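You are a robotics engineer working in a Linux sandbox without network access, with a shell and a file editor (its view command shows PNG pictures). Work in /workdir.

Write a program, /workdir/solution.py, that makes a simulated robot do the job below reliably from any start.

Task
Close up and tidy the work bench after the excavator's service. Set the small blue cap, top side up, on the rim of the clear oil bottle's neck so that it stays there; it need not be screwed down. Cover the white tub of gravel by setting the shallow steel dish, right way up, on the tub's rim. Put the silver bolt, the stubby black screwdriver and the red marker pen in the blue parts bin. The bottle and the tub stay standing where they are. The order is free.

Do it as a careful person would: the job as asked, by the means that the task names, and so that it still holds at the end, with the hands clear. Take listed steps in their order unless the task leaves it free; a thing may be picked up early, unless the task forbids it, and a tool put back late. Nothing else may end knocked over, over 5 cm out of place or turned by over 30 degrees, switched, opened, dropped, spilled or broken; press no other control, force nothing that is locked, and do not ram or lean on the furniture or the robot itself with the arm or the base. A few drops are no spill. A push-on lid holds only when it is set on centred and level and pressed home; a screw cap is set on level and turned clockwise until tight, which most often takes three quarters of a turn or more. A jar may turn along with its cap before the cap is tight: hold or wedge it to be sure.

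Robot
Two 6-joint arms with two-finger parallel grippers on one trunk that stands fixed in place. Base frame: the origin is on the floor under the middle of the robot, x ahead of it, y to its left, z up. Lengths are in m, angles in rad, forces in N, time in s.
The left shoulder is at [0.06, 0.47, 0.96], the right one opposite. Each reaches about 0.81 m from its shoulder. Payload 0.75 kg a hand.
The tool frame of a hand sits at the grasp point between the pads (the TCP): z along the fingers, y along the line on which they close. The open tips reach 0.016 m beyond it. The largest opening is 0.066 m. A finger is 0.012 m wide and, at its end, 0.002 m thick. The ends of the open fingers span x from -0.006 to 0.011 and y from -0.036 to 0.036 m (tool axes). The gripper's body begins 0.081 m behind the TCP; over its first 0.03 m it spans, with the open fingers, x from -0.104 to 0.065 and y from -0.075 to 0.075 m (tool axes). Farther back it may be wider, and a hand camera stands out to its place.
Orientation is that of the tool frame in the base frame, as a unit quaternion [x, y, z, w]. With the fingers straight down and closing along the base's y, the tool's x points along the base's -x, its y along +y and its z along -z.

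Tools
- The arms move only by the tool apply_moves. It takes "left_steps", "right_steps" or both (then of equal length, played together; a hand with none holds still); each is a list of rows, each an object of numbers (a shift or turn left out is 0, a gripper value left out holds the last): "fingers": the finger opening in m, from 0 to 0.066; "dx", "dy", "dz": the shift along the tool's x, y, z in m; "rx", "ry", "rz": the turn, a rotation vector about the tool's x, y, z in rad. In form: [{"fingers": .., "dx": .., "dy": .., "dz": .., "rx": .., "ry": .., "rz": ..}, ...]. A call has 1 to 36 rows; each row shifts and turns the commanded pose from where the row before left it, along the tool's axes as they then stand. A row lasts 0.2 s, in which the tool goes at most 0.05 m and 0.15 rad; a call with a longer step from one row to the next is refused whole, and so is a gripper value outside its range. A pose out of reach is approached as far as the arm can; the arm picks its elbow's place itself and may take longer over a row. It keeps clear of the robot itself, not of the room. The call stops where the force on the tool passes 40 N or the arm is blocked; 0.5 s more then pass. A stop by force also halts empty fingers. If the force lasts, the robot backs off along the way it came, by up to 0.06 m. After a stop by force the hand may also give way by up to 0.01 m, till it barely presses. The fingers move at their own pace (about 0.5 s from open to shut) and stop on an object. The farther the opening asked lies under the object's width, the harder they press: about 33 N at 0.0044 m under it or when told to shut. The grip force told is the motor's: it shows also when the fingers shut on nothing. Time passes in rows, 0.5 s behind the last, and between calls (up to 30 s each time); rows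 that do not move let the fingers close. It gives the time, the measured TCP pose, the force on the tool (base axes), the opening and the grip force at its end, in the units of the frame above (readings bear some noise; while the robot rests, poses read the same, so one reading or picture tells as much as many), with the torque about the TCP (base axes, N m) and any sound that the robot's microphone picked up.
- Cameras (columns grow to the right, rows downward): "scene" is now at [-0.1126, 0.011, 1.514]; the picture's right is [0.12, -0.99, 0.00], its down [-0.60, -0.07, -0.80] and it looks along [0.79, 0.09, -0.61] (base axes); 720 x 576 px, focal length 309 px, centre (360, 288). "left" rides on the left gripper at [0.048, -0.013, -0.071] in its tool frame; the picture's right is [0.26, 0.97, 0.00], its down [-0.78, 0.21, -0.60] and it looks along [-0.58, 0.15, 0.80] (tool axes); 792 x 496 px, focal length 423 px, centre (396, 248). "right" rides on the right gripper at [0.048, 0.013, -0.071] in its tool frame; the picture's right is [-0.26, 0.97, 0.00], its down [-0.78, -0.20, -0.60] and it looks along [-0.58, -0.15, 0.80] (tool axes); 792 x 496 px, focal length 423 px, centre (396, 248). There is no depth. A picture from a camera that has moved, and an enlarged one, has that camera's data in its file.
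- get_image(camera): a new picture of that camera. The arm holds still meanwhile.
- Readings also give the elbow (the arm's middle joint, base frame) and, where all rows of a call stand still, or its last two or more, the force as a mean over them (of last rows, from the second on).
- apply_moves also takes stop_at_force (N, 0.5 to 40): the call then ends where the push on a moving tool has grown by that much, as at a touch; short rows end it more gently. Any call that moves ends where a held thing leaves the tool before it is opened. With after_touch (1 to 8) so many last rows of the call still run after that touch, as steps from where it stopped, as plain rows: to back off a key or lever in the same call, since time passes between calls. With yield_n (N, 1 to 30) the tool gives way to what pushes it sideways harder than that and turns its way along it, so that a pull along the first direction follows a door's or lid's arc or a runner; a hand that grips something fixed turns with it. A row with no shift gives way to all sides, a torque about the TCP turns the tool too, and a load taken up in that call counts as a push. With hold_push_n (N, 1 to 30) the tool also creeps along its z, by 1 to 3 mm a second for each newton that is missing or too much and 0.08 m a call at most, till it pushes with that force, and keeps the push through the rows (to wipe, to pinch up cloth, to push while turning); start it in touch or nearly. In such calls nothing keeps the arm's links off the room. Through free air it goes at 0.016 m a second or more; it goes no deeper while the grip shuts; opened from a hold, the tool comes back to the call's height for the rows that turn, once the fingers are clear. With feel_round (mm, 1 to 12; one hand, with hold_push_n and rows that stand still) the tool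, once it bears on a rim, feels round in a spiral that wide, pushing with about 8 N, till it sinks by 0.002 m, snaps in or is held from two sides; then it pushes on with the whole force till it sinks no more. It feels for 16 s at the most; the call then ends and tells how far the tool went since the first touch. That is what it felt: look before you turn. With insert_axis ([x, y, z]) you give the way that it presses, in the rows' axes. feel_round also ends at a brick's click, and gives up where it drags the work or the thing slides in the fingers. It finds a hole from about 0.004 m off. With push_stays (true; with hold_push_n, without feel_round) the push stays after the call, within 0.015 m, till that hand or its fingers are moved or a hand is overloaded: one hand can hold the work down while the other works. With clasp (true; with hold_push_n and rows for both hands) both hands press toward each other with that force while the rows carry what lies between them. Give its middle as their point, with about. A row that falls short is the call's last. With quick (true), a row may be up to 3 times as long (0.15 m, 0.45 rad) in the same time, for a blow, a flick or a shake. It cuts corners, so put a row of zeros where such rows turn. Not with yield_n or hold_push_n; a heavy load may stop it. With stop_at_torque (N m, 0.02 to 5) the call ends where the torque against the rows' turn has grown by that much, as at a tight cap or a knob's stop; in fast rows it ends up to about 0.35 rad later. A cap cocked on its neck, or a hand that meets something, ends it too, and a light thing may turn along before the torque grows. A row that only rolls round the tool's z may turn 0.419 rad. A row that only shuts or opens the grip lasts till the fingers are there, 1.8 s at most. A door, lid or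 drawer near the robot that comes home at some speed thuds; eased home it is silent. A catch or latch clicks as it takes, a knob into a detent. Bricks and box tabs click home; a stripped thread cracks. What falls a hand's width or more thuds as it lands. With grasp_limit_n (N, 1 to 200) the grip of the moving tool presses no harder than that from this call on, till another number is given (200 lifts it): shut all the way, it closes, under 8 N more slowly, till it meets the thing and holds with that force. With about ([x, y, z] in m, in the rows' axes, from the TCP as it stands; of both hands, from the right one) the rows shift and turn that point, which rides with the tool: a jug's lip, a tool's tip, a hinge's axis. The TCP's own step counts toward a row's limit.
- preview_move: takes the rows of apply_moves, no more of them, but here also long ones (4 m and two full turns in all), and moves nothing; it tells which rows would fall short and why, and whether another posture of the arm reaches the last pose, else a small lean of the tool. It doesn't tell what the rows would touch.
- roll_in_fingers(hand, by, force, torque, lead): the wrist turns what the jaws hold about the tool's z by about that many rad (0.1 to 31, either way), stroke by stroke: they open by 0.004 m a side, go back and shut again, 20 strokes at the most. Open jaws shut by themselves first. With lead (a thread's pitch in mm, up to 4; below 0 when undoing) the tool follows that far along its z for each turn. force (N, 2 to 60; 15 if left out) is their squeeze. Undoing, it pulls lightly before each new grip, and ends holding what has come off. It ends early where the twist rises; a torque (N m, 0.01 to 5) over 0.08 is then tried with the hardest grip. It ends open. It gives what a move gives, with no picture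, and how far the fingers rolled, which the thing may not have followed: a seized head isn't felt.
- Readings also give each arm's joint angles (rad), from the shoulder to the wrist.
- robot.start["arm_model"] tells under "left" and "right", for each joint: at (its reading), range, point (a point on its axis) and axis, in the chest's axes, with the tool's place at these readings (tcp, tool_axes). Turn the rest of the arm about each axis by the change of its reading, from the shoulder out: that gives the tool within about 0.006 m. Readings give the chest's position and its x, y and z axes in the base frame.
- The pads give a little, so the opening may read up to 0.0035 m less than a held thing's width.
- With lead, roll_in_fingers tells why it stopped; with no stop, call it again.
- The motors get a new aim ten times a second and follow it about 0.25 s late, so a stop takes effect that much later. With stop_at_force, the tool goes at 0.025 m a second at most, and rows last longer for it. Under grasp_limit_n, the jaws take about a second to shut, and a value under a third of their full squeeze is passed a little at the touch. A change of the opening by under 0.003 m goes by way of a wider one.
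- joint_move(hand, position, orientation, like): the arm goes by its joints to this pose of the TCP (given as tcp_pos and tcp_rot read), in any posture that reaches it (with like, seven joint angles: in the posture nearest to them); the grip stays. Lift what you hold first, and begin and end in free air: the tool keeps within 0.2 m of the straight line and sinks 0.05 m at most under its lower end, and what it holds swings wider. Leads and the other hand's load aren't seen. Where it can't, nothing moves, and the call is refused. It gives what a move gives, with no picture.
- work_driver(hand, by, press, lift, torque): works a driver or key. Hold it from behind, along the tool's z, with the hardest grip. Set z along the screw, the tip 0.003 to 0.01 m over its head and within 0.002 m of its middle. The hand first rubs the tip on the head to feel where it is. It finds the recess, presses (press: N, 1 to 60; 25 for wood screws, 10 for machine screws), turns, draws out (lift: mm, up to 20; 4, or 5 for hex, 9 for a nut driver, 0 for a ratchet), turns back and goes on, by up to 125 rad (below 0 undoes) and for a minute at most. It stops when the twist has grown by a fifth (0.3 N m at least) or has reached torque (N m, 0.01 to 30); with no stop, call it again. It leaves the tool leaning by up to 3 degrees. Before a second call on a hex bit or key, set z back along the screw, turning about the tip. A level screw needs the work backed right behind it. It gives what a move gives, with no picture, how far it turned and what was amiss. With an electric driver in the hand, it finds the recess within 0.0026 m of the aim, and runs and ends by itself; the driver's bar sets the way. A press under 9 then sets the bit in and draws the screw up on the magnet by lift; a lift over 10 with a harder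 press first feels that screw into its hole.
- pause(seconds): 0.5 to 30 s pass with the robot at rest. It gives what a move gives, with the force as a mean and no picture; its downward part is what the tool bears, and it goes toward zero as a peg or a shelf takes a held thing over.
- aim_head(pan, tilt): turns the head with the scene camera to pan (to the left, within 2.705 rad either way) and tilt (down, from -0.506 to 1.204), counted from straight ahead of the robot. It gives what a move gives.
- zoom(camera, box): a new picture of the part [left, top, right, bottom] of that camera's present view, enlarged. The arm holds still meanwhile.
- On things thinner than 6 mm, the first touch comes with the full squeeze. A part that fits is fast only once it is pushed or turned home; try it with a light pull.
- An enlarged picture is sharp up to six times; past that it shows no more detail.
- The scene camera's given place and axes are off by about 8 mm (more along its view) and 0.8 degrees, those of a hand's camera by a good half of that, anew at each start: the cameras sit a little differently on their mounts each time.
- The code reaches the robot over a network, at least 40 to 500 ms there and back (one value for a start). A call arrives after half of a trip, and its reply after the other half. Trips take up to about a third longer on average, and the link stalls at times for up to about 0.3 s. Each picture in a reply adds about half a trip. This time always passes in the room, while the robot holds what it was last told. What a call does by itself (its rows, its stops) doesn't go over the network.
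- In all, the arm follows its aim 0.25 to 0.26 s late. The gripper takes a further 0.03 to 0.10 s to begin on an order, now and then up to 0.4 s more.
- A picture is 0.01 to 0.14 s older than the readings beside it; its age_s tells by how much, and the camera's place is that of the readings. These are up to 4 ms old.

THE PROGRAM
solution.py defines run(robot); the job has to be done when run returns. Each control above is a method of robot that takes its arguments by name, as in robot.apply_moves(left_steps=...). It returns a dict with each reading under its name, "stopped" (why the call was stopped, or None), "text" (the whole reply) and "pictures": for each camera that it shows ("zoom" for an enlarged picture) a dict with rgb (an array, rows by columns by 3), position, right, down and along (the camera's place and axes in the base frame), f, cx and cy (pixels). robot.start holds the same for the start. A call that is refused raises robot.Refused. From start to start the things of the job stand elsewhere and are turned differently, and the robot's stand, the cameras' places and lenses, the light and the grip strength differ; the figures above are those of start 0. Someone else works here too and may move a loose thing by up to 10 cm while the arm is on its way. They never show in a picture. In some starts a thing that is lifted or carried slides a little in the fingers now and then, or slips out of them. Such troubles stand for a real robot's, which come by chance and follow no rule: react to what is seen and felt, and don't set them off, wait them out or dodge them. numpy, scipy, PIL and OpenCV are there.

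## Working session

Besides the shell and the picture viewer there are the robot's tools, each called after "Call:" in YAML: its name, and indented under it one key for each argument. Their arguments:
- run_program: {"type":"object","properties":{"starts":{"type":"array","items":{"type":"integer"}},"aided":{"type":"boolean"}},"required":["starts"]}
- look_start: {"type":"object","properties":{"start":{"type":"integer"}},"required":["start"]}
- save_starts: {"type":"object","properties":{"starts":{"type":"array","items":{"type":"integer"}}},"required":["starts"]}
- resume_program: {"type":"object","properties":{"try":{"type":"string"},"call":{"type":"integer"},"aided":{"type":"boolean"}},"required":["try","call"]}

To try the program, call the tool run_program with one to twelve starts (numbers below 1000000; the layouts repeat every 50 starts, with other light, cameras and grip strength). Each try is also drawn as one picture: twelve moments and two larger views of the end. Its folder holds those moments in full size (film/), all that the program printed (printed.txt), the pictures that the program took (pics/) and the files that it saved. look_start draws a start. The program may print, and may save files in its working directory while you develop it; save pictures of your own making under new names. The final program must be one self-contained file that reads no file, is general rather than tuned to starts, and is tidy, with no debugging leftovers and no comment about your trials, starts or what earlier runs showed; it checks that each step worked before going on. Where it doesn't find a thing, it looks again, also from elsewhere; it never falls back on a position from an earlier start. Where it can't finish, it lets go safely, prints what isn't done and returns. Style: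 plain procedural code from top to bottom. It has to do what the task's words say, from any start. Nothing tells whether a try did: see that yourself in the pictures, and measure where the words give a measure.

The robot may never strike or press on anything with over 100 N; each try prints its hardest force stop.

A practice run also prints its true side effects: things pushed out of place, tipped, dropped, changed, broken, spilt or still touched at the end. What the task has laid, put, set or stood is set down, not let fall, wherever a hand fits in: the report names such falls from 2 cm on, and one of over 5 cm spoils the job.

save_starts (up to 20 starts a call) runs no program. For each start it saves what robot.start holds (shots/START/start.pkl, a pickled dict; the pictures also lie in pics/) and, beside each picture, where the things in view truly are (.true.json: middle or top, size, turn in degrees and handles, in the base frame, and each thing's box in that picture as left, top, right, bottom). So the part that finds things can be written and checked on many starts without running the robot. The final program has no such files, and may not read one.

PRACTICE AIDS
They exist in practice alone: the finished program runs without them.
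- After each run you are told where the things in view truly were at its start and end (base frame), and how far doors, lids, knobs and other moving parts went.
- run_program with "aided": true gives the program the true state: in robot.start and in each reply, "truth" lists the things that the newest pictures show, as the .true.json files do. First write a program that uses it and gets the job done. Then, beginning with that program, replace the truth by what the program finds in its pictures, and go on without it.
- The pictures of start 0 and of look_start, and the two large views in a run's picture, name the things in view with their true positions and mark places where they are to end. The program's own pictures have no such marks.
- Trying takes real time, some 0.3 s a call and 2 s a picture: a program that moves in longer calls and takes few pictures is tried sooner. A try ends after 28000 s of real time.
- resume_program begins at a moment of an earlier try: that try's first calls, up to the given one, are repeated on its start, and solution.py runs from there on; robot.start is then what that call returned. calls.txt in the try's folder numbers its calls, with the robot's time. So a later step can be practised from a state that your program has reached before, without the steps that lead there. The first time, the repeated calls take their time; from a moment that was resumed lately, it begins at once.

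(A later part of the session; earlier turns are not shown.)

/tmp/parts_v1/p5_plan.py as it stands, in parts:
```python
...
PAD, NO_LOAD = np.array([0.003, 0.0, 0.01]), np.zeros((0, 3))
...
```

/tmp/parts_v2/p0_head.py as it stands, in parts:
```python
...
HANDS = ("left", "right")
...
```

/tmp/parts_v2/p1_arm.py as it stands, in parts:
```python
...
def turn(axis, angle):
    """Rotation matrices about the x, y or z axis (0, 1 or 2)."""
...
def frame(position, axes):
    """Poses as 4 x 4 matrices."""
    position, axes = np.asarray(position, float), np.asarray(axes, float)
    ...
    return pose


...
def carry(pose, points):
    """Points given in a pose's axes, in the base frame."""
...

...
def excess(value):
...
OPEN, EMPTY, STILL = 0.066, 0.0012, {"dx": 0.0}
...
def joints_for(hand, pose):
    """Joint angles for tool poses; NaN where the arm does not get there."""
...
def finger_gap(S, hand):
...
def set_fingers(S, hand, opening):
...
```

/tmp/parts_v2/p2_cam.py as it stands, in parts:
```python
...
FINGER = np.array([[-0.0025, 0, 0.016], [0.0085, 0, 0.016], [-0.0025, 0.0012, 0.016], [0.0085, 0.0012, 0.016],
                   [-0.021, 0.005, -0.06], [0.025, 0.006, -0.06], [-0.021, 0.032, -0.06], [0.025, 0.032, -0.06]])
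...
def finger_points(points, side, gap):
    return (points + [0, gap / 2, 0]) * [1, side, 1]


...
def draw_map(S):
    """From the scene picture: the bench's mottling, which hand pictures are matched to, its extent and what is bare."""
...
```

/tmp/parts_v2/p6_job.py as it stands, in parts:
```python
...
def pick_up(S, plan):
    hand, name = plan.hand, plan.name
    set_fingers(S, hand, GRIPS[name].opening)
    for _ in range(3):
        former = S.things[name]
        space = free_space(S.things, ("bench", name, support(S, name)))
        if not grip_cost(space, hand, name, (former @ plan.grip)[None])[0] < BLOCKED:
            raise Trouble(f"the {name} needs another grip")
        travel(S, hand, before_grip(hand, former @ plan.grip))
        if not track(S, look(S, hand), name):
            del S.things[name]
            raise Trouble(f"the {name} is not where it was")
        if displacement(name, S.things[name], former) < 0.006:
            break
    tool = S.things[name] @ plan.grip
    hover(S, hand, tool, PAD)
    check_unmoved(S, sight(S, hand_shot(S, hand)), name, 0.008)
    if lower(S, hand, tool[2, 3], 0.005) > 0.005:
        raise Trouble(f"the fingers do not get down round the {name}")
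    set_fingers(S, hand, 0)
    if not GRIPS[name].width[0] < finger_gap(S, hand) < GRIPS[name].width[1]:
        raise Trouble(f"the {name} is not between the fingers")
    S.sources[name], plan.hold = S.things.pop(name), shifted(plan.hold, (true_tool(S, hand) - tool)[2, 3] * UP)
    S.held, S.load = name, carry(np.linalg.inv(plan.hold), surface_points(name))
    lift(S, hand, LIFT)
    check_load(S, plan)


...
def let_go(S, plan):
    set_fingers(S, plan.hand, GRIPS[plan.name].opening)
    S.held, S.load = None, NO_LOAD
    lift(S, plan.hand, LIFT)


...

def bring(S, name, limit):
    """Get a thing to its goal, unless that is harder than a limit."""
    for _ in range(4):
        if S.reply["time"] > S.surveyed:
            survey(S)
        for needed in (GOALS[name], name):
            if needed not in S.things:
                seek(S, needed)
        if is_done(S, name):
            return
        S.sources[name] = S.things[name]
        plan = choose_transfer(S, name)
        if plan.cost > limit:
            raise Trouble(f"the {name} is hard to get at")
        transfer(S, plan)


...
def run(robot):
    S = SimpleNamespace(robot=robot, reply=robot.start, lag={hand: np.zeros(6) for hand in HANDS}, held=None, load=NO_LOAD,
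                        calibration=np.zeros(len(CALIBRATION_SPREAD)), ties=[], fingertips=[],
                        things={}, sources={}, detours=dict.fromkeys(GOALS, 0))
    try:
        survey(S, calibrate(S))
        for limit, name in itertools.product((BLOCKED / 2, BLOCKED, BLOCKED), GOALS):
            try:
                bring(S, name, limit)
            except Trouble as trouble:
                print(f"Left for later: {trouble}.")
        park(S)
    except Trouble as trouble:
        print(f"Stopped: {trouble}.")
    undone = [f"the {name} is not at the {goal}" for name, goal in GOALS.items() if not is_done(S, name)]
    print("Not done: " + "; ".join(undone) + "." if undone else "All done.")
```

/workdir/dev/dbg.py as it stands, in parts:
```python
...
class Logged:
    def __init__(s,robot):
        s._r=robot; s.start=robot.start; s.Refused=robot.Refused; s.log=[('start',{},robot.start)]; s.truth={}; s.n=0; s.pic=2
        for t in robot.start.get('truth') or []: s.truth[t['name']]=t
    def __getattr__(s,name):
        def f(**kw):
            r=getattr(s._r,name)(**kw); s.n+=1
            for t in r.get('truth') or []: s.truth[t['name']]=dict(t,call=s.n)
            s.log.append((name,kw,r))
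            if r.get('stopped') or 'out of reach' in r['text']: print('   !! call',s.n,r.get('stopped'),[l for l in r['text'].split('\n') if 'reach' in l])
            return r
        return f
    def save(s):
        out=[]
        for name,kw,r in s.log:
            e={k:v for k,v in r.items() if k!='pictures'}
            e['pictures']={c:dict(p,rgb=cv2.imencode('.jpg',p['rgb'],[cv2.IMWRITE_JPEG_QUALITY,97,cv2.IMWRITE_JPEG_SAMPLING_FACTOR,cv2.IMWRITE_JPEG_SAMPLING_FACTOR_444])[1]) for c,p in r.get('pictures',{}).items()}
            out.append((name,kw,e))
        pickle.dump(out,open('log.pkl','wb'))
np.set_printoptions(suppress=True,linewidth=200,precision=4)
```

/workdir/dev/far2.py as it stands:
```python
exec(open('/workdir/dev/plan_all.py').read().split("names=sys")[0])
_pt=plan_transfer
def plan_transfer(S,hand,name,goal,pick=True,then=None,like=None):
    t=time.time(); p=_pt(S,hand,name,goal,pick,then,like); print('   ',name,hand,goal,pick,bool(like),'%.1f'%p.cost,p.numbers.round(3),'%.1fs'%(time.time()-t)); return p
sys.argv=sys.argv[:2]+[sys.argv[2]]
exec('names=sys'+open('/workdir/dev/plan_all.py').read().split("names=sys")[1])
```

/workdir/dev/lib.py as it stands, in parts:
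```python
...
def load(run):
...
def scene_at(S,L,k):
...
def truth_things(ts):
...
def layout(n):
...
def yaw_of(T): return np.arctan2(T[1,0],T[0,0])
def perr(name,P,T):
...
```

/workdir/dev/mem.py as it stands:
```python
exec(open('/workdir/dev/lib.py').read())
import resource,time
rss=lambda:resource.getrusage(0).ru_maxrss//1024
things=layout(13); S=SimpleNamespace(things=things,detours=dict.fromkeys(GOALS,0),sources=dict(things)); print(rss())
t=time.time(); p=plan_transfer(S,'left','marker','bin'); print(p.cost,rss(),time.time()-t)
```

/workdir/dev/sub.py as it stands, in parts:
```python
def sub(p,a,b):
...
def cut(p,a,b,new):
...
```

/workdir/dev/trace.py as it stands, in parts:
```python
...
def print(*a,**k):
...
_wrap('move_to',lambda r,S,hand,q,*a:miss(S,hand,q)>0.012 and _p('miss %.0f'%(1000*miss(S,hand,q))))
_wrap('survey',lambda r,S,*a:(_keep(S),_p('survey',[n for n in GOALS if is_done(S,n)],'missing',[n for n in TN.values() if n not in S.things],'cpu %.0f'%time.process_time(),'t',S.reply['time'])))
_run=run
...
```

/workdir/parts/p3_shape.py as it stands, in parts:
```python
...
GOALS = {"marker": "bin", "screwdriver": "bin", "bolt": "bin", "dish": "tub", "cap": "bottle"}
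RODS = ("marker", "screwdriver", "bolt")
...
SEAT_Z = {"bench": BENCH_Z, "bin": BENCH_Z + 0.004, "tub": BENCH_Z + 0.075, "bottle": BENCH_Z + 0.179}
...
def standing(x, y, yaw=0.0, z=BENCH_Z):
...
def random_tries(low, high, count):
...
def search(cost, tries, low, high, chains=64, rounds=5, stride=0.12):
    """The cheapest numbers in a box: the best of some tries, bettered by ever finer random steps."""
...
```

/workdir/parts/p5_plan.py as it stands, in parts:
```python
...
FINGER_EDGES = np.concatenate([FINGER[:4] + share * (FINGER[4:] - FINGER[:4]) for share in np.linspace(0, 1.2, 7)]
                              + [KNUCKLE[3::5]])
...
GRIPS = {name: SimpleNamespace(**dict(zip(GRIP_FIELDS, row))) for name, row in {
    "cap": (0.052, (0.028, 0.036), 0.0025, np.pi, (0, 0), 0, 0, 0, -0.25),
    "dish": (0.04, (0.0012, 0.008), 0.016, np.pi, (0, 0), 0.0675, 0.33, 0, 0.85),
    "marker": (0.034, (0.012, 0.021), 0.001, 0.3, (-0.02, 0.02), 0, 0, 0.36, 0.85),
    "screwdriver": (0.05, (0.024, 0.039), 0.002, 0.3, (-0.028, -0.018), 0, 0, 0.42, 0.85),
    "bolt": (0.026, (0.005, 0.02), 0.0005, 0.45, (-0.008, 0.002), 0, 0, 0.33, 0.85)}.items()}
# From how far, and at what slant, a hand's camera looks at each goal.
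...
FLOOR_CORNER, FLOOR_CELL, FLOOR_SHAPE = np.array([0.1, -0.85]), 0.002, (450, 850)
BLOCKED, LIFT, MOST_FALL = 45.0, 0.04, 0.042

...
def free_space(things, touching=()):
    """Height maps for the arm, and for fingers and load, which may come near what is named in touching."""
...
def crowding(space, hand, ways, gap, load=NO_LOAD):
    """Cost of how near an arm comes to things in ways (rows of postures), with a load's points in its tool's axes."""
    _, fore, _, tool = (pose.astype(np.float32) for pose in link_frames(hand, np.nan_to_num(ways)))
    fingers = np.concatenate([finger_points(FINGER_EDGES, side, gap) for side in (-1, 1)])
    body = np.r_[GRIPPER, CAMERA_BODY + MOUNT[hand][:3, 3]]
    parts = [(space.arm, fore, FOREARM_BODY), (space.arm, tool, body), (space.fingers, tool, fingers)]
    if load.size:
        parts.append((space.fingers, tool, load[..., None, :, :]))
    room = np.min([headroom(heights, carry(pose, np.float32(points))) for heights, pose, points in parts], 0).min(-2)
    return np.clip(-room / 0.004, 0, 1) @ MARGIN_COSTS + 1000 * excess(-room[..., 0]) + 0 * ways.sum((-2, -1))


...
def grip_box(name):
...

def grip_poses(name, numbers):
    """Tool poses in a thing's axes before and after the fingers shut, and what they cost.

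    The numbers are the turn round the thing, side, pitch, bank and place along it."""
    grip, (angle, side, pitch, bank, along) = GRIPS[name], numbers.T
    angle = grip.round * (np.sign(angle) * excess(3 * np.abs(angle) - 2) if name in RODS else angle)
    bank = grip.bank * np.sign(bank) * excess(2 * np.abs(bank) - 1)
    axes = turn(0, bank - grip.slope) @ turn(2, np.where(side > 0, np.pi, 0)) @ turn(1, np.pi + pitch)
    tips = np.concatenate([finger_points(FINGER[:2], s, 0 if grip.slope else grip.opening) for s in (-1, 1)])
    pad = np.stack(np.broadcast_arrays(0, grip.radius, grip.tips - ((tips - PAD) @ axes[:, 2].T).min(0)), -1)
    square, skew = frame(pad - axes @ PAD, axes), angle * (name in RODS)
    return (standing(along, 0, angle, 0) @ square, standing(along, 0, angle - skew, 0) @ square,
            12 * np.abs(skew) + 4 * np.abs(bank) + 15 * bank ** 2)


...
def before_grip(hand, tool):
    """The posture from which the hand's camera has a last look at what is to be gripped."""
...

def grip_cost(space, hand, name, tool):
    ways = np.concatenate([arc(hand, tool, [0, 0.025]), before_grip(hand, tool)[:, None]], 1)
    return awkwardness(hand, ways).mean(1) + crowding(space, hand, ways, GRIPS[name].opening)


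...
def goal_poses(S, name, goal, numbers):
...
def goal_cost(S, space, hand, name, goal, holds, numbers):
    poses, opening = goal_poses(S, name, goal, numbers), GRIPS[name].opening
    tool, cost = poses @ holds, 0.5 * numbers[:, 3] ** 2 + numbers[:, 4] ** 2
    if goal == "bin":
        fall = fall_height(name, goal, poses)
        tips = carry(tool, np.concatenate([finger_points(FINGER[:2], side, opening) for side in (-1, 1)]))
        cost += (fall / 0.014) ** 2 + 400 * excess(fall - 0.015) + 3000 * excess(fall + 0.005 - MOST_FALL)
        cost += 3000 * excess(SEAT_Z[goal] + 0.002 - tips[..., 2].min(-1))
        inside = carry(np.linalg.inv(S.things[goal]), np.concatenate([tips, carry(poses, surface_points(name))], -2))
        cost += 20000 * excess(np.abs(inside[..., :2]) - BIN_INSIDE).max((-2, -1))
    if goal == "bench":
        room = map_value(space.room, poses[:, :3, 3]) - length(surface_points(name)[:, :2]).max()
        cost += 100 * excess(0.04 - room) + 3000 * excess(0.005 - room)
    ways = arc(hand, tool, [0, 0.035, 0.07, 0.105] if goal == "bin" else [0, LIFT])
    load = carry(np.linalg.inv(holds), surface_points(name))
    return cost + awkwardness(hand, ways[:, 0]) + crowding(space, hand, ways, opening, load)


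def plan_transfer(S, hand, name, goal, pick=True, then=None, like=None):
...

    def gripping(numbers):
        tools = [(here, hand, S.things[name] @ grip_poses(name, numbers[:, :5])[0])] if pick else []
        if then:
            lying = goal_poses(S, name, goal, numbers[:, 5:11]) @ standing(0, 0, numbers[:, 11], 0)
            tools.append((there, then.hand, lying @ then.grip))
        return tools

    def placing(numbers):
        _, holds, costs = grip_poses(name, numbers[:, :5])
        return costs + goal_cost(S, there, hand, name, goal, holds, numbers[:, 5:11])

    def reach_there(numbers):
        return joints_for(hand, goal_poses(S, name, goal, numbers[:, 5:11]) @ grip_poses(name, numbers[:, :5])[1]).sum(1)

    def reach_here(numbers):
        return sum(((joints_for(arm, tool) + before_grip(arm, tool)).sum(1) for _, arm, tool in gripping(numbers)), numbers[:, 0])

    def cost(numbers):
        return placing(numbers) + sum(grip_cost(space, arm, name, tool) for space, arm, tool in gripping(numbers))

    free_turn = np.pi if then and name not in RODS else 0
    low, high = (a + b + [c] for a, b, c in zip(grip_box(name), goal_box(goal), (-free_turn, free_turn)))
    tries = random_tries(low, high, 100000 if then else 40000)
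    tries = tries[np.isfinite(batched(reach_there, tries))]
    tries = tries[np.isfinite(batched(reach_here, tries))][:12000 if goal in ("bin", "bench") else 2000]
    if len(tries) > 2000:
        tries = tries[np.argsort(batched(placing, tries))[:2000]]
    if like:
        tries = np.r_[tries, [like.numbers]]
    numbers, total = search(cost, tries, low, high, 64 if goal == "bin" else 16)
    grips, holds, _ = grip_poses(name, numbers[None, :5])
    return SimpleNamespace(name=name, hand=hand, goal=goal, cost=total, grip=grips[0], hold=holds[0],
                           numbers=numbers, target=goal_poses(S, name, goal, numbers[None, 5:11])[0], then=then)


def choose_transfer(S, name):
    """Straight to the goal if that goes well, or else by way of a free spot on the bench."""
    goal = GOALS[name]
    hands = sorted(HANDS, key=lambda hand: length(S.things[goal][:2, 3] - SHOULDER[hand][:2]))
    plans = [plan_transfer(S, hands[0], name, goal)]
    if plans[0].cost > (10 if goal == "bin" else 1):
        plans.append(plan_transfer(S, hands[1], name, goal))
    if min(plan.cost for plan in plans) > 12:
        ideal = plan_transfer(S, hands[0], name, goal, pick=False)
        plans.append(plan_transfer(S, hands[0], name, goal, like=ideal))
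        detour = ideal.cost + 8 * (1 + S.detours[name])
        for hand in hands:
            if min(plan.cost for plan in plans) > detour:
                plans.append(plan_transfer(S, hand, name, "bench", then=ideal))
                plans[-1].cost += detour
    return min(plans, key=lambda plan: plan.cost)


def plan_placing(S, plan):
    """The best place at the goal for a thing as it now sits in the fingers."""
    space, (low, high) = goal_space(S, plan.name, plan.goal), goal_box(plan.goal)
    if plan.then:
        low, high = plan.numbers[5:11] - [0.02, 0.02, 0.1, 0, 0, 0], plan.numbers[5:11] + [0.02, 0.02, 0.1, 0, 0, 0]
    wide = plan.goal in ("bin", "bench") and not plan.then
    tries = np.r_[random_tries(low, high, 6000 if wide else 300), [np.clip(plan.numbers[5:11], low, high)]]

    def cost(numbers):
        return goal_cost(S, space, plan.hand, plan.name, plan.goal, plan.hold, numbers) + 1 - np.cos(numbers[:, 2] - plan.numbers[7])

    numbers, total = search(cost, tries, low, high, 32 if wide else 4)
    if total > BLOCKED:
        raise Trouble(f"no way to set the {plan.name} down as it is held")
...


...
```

```bash
cd /workdir; python3 - <<'E'
exec(open('/workdir/dev/sub.py').read())
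sub('parts/p2_cam.py','return (points + [0, gap / 2, 0]) * [1, side, 1]','return (points + np.multiply.outer(gap, [0, 0.5, 0])) * [1, side, 1]')
cut('parts/p5_plan.py','def grip_poses','def arc','''def grips_for(name, numbers):
    """Grips on a thing: the tool's pose in its axes before and after the fingers shut, their opening and a cost.

    The numbers are the turn round the thing, side, pitch, bank and place along it.
    A rod that is taken askew needs a wider opening, and turns square to the fingers as they shut."""
    grip, (angle, side, pitch, bank, along) = GRIPS[name], numbers.T
    angle = grip.round * (np.sign(angle) * excess(2 * np.abs(angle) - 1) if name in RODS else angle)
    skew = angle * (name in RODS)
    opening = (grip.opening + 0.012 * np.sin(np.abs(skew))) / np.cos(skew)
    bank = grip.bank * grip.opening / opening * np.sign(bank) * excess(2 * np.abs(bank) - 1)
    axes = turn(0, bank - grip.slope) @ turn(2, np.where(side > 0, np.pi, 0)) @ turn(1, np.pi + pitch)
    tips = fingertips(0 * opening if grip.slope else opening) - PAD
    pad = np.stack(np.broadcast_arrays(0, grip.radius, grip.tips - (tips * axes[:, None, 2]).sum(-1).min(-1)), -1)
    square = frame(pad - axes @ PAD, axes)
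    return SimpleNamespace(grip=standing(along, 0, angle, 0) @ square, hold=standing(along, 0, angle - skew, 0) @ square,
                           opening=opening, cost=12 * np.abs(skew) + 4 * np.abs(bank) + 15 * bank ** 2)


def fingertips(gap):
    return np.concatenate([finger_points(FINGER[:2], side, np.expand_dims(gap, -1)) for side in (-1, 1)], -2)


''')
sub('parts/p5_plan.py','''    fingers = np.concatenate([finger_points(FINGER_EDGES, side, gap) for side in (-1, 1)])
''','''    fingers = np.concatenate([finger_points(FINGER_EDGES, side, np.expand_dims(gap, (-2, -1))) for side in (-1, 1)], -2)
''')
sub('parts/p5_plan.py','''def grip_cost(space, hand, name, tool):''','''def grip_cost(space, hand, tool, opening):''')
sub('parts/p5_plan.py','crowding(space, hand, ways, GRIPS[name].opening)','crowding(space, hand, ways, opening)')
sub('parts/p5_plan.py','tips = carry(tool, np.concatenate([finger_points(FINGER[:2], side, opening) for side in (-1, 1)]))','tips = carry(tool, fingertips(opening))')
cut('parts/p5_plan.py','    def gripping(numbers):','    free_turn =','''    def gripping(numbers):
        grips = grips_for(name, numbers[:, :5])
        tools = [(here, hand, S.things[name] @ grips.grip, grips.opening)] if pick else []
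        if then:
            lying = goal_poses(S, name, goal, numbers[:, 5:11]) @ standing(0, 0, numbers[:, 11], 0)
            tools.append((there, then.hand, lying @ then.grip, then.opening))
        return tools

    def placing(numbers):
        grips = grips_for(name, numbers[:, :5])
        return grips.cost + goal_cost(S, there, hand, name, goal, grips.hold, numbers[:, 5:11])

    def reach_there(numbers):
        return joints_for(hand, goal_poses(S, name, goal, numbers[:, 5:11]) @ grips_for(name, numbers[:, :5]).hold).sum(1)

    def reach_here(numbers):
        return sum(((joints_for(arm, tool) + before_grip(arm, tool)).sum(1) for _, arm, tool, _ in gripping(numbers)), numbers[:, 0])

    def cost(numbers):
        return placing(numbers) + sum(grip_cost(*each) for each in gripping(numbers))

''')
cut('parts/p5_plan.py','    grips, holds, _ = grip_poses','def choose_transfer','''    best = grips_for(name, numbers[None, :5])
    return SimpleNamespace(name=name, hand=hand, goal=goal, cost=total, numbers=numbers, then=then,
                           grip=best.grip[0], hold=best.hold[0], opening=best.opening[0],
                           target=goal_poses(S, name, goal, numbers[None, 5:11])[0])


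''')
sub('parts/p5_plan.py','0.001, 0.3, (-0.02, 0.02)','0.001, 0.5, (-0.02, 0.02)')
sub('parts/p5_plan.py','0.002, 0.3, (-0.028, -0.018)','0.002, 0.5, (-0.028, -0.018)')
sub('parts/p5_plan.py','0.0005, 0.45, (-0.008, 0.002)','0.0005, 0.9, (-0.008, 0.002)')
sub('parts/p6_job.py','''    set_fingers(S, hand, GRIPS[name].opening)
    for _ in range(3):''','''    set_fingers(S, hand, plan.opening)
    for _ in range(3):''')
sub('parts/p6_job.py','grip_cost(space, hand, name, (former @ plan.grip)[None])[0]','grip_cost(space, hand, (former @ plan.grip)[None], plan.opening)[0]')
sub('parts/p6_job.py','set_fingers(S, plan.hand, GRIPS[plan.name].opening)','set_fingers(S, plan.hand, np.clip(finger_gap(S, plan.hand), GRIPS[plan.name].opening, OPEN))')
E
grep -n grip_poses parts/*.py; python3 dev/mem.py; python3 dev/far2.py "[19]" marker,screwdriver,bolt
cat > dev/wall.py <<'E'
exec(open('/workdir/dev/plan_all.py').read().split("names=sys")[0])
n=int(sys.argv[1]); things=layout(n); B=things['bin']; print(B[:2,3],np.degrees(yaw_of(B)))
for name in RODS:
  for side in (1,-1):
    out='%s side %d:'%(name,side)
    for d in (0.02,0.03,0.04,0.05,0.06):
        T={k:v for k,v in things.items() if k in('bin','bottle')}; T[name]=B@standing(0,side*(0.075+d),0,0)
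        S=SimpleNamespace(things=T); here=free_space(T,('bench',name)); low,high=grip_box(name); best=np.inf
        for hand in HANDS:
            def cost(x):
                g=grips_for(name,x); return g.cost+grip_cost(here,hand,T[name]@g.grip,g.opening)
            best=min(best,search(cost,random_tries(low,high,1500),low,high,16)[1])
        out+=' %5.1f'%best
    print(out,T[name][:2,3].round(2),flush=True)
E
python3 dev/wall.py 19; python3 dev/wall.py 4
```

```text
91
7.3181467133802 143 3.9154884815216064
    marker left bin True False 3.5 [-0.097 -0.178  0.149  0.64  -0.002  0.039  0.002  2.205 -0.089 -0.195  0.002  0.   ] 3.3s
    screwdriver left bin True False 1.8 [ 0.399  0.278 -0.491  0.084 -0.024 -0.013  0.002  1.344  0.062 -0.337  0.002  0.   ] 3.0s
    bolt left bin True False 14.7 [-0.753  0.814  0.064 -0.909  0.002  0.043 -0.021  1.397  0.016  0.     0.013  0.   ] 2.8s
    bolt right bin True False inf [-1.    -1.    -0.85  -1.    -0.008 -0.1   -0.06  -3.142 -0.6   -0.8    0.002  0.   ] 0.3s
    bolt left bin False False 1.9 [ 0.404  0.132 -0.194 -0.048 -0.003  0.066  0.027 -1.385  0.18  -0.124  0.002  0.   ] 2.2s
    bolt left bin True True 15.9 [-0.754  0.86   0.047 -0.927  0.     0.035 -0.024  1.256 -0.057  0.071  0.017  0.   ] 2.8s
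    bolt left bench True False 22.5 [-0.989 -0.444 -0.039 -1.     0.002  0.401  0.124  1.301  0.     0.     0.     0.   ] 2.0s
    bolt right bench True False inf [-1.    -1.    -0.85  -1.    -0.008  0.3   -0.55  -3.142  0.     0.     0.     0.   ] 1.0s
19 bin 0.53 0.28 -168 r 0.51| ma  l 3.5 e1.46/1.39 f15 c11| sc  l 1.8 e1.69/1.15 f 5 c17| bo  l14.7 e0.77/1.25 f15 c13|
[0.534 0.281] -168.0
marker side 1: 162.0  25.3  10.6   8.1   5.9 [0.56 0.15]
marker side -1: 161.8  25.1   9.6   6.6   3.7 [0.51 0.41]
screwdriver side 1: 152.6 153.8  12.5   8.7   6.7 [0.56 0.15]
screwdriver side -1: 148.7 131.4   9.2   5.3   3.7 [0.51 0.41]
bolt side 1: 155.3  26.9  12.9   8.2   6.3 [0.56 0.15]
bolt side -1: 136.1  13.8  10.2   7.4   3.9 [0.51 0.41]
[0.438 0.299] -175.0
marker side 1: 163.3  62.0   9.9   7.2   3.8 [0.45 0.16]
marker side -1: 163.4  24.4   9.3   6.8   3.7 [0.43 0.43]
screwdriver side 1: 149.0 155.8   9.6   5.4   3.8 [0.45 0.16]
screwdriver side -1: 148.6 141.1   9.1   5.3   3.6 [0.43 0.43]
bolt side 1: 136.0  13.4  10.1   8.3   4.0 [0.45 0.16]
bolt side -1: 149.9  13.5  10.3   7.5   3.8 [0.43 0.43]
```

```bash
cd /workdir; cat > dev/replan.py <<'E'
exec(open('/workdir/dev/far2.py').read().split('sys.argv=')[0])
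run,k,name=sys.argv[1],int(sys.argv[2]),sys.argv[3]
L=load(run); st=pickle.load(open(f'/workdir/runs/{run}states.pkl','rb')); print(list(st))
S=SimpleNamespace(**pickle.loads(st[k])); k0=[i for i,e in enumerate(L) if e[0]=='zoom' and i<=k][-8]; S.scene=scene_at(S,L,k0); draw_map(S)
T={}
for e in L[:k+1]: T.update(truth_things(e[2].get('truth') or []))
for n in S.things: print(n,perr(n,S.things[n],T[n]).round(1) if n in T else '',end=' ')
print(); S.sources[name]=S.things[name]; p=choose_transfer(S,name)
E
python3 dev/replan.py 014_start19/ 132 bolt; python3 dev/replan.py 014_start19/ 326 bolt
```

```text
[41, 88, 132, 191, 326]
bin [12.3 -5.2 -1.2] tub [ 7.9 -3.4  0. ] bottle [ 5.5 -4.9  0. ] dish [ 8. -5.  0.] bolt [ 6.8 -5.   1.9] cap [ 4.5 -4.7  0. ] marker [11.6 -7.5 -1.4] screwdriver [10.1 -5.8  1.9] 
    bolt left bin True False 23.7 [-0.785  0.95   0.045 -0.976  0.001  0.003 -0.029  0.033  0.04   0.049  0.023  0.   ] 2.8s
    bolt right bin True False inf [-1.    -1.    -0.85  -1.    -0.008 -0.1   -0.06  -3.142 -0.6   -0.8    0.002  0.   ] 0.3s
    bolt left bin False False 1.8 [-0.255 -0.231 -0.138 -0.233 -0.001 -0.038 -0.027 -1.687 -0.182  0.077  0.003  0.   ] 2.2s
    bolt left bin True True 23.7 [-0.785  0.95   0.045 -0.976  0.001  0.003 -0.029  0.033  0.04   0.049  0.023  0.   ] 2.9s
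    bolt left bench True False 31.0 [-0.977 -0.441 -0.015 -0.567  0.001  0.421  0.111 -1.543  0.     0.     0.     0.   ] 1.8s
    bolt right bench True False inf [-1.    -1.    -0.85  -1.    -0.008  0.3   -0.55  -3.142  0.     0.     0.     0.   ] 0.9s
[41, 88, 132, 191, 326]
bin [12.3 -5.2 -1.2] tub [ 7.9 -3.4  0. ] bottle [ 5.2 -4.7  0. ] bolt [ 6.5 -5.1  2. ] marker [11.7 -7.5 -1.4] screwdriver [10.1 -5.8  1.9] dish [ 6.3 -4.   0. ] cap [ 5.8 -4.4  0. ] 
    bolt left bin True False 40.4 [-1.    -0.082 -0.012 -0.988 -0.006  0.076  0.012  1.579  0.144  0.006  0.017  0.   ] 2.9s
    bolt right bin True False inf [-1.    -1.    -0.85  -1.    -0.008 -0.1   -0.06  -3.142 -0.6   -0.8    0.002  0.   ] 0.3s
    bolt left bin False False 1.8 [-0.255 -0.231 -0.138 -0.233 -0.001 -0.038 -0.027 -1.687 -0.182  0.077  0.003  0.   ] 2.2s
    bolt left bin True True 40.4 [-1.    -0.082 -0.012 -0.988 -0.006  0.076  0.012  1.579  0.144  0.006  0.017  0.   ] 2.9s
    bolt left bench True False 25.5 [-0.994 -0.336 -0.025 -0.752 -0.003  0.407  0.384 -1.462  0.     0.     0.     0.   ] 2.0s
    bolt right bench True False inf [-1.    -1.    -0.85  -1.    -0.008  0.3   -0.55  -3.142  0.     0.     0.     0.   ] 0.9s
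```

```bash
cd /workdir; python3 - <<'E'
exec(open('/workdir/dev/sub.py').read())
sub('parts/p5_plan.py','''def plan_placing(''','''def cost_at_last(S, name):
    """What the transfer of a thing would cost with everything else done."""
    things = {other: pose for other, pose in S.things.items() if other == name or other not in GOALS}
    for other, goal in GOALS.items():
        if other != name and other not in RODS and goal in things:
            things[other] = standing(*things[goal][:2, 3], 0, SEAT_Z[goal])
    return choose_transfer(SimpleNamespace(**{**vars(S), "things": things}), name).cost


def plan_placing(''')
sub('parts/p6_job.py','''def bring(S, name, limit):
    """Get a thing to its goal, unless that is harder than a limit."""''','''def bring(S, name, may_wait):
    """Get a thing to its goal; it may wait if that is easier once the others are out of the way."""''')
sub('parts/p6_job.py','''        if plan.cost > limit:''','''        if plan.cost > BLOCKED or may_wait and plan.cost > EASY and cost_at_last(S, name) < 0.7 * plan.cost:''')
sub('parts/p6_job.py','''        for limit, name in itertools.product((BLOCKED / 2, BLOCKED, BLOCKED), GOALS):
            try:
                bring(S, name, limit)''','''        for may_wait, name in itertools.product((True, False, False), GOALS):
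            try:
                bring(S, name, may_wait)''')
sub('parts/p5_plan.py','BLOCKED, LIFT, MOST_FALL = 45.0, 0.04, 0.042','EASY, BLOCKED, LIFT, MOST_FALL = 12.0, 45.0, 0.04, 0.042')
sub('parts/p5_plan.py','if min(plan.cost for plan in plans) > 12:','if min(plan.cost for plan in plans) > EASY:')
sub('dev/trace.py',"'cpu %.0f'%time.process_time(),","'cpu %.0f'%time.process_time(),'MB',__import__('resource').getrusage(0).ru_maxrss//1024,")
sub('dev/dbg.py',"s.log.append((name,kw,r))","s.log.append((name,kw,s.pack(r)))")
cut('dev/dbg.py',"    def save(s):","np.set_printoptions","""    def pack(s,r):
        e={k:v for k,v in r.items() if k!='pictures'}
        e['pictures']={c:dict(p,rgb=cv2.imencode('.jpg',p['rgb'],[cv2.IMWRITE_JPEG_QUALITY,97,cv2.IMWRITE_JPEG_SAMPLING_FACTOR,cv2.IMWRITE_JPEG_SAMPLING_FACTOR_444])[1]) for c,p in r.get('pictures',{}).items()}
        return e
    def save(s): pickle.dump(s.log,open('log.pkl','wb'))
""")
sub('dev/dbg.py',"s.log=[('start',{},robot.start)]","s.log=[('start',{},s.pack(robot.start))]")
E
dev/build.sh dev/dbg.py dev/trace.py
```

```text
1754 solution.py
```

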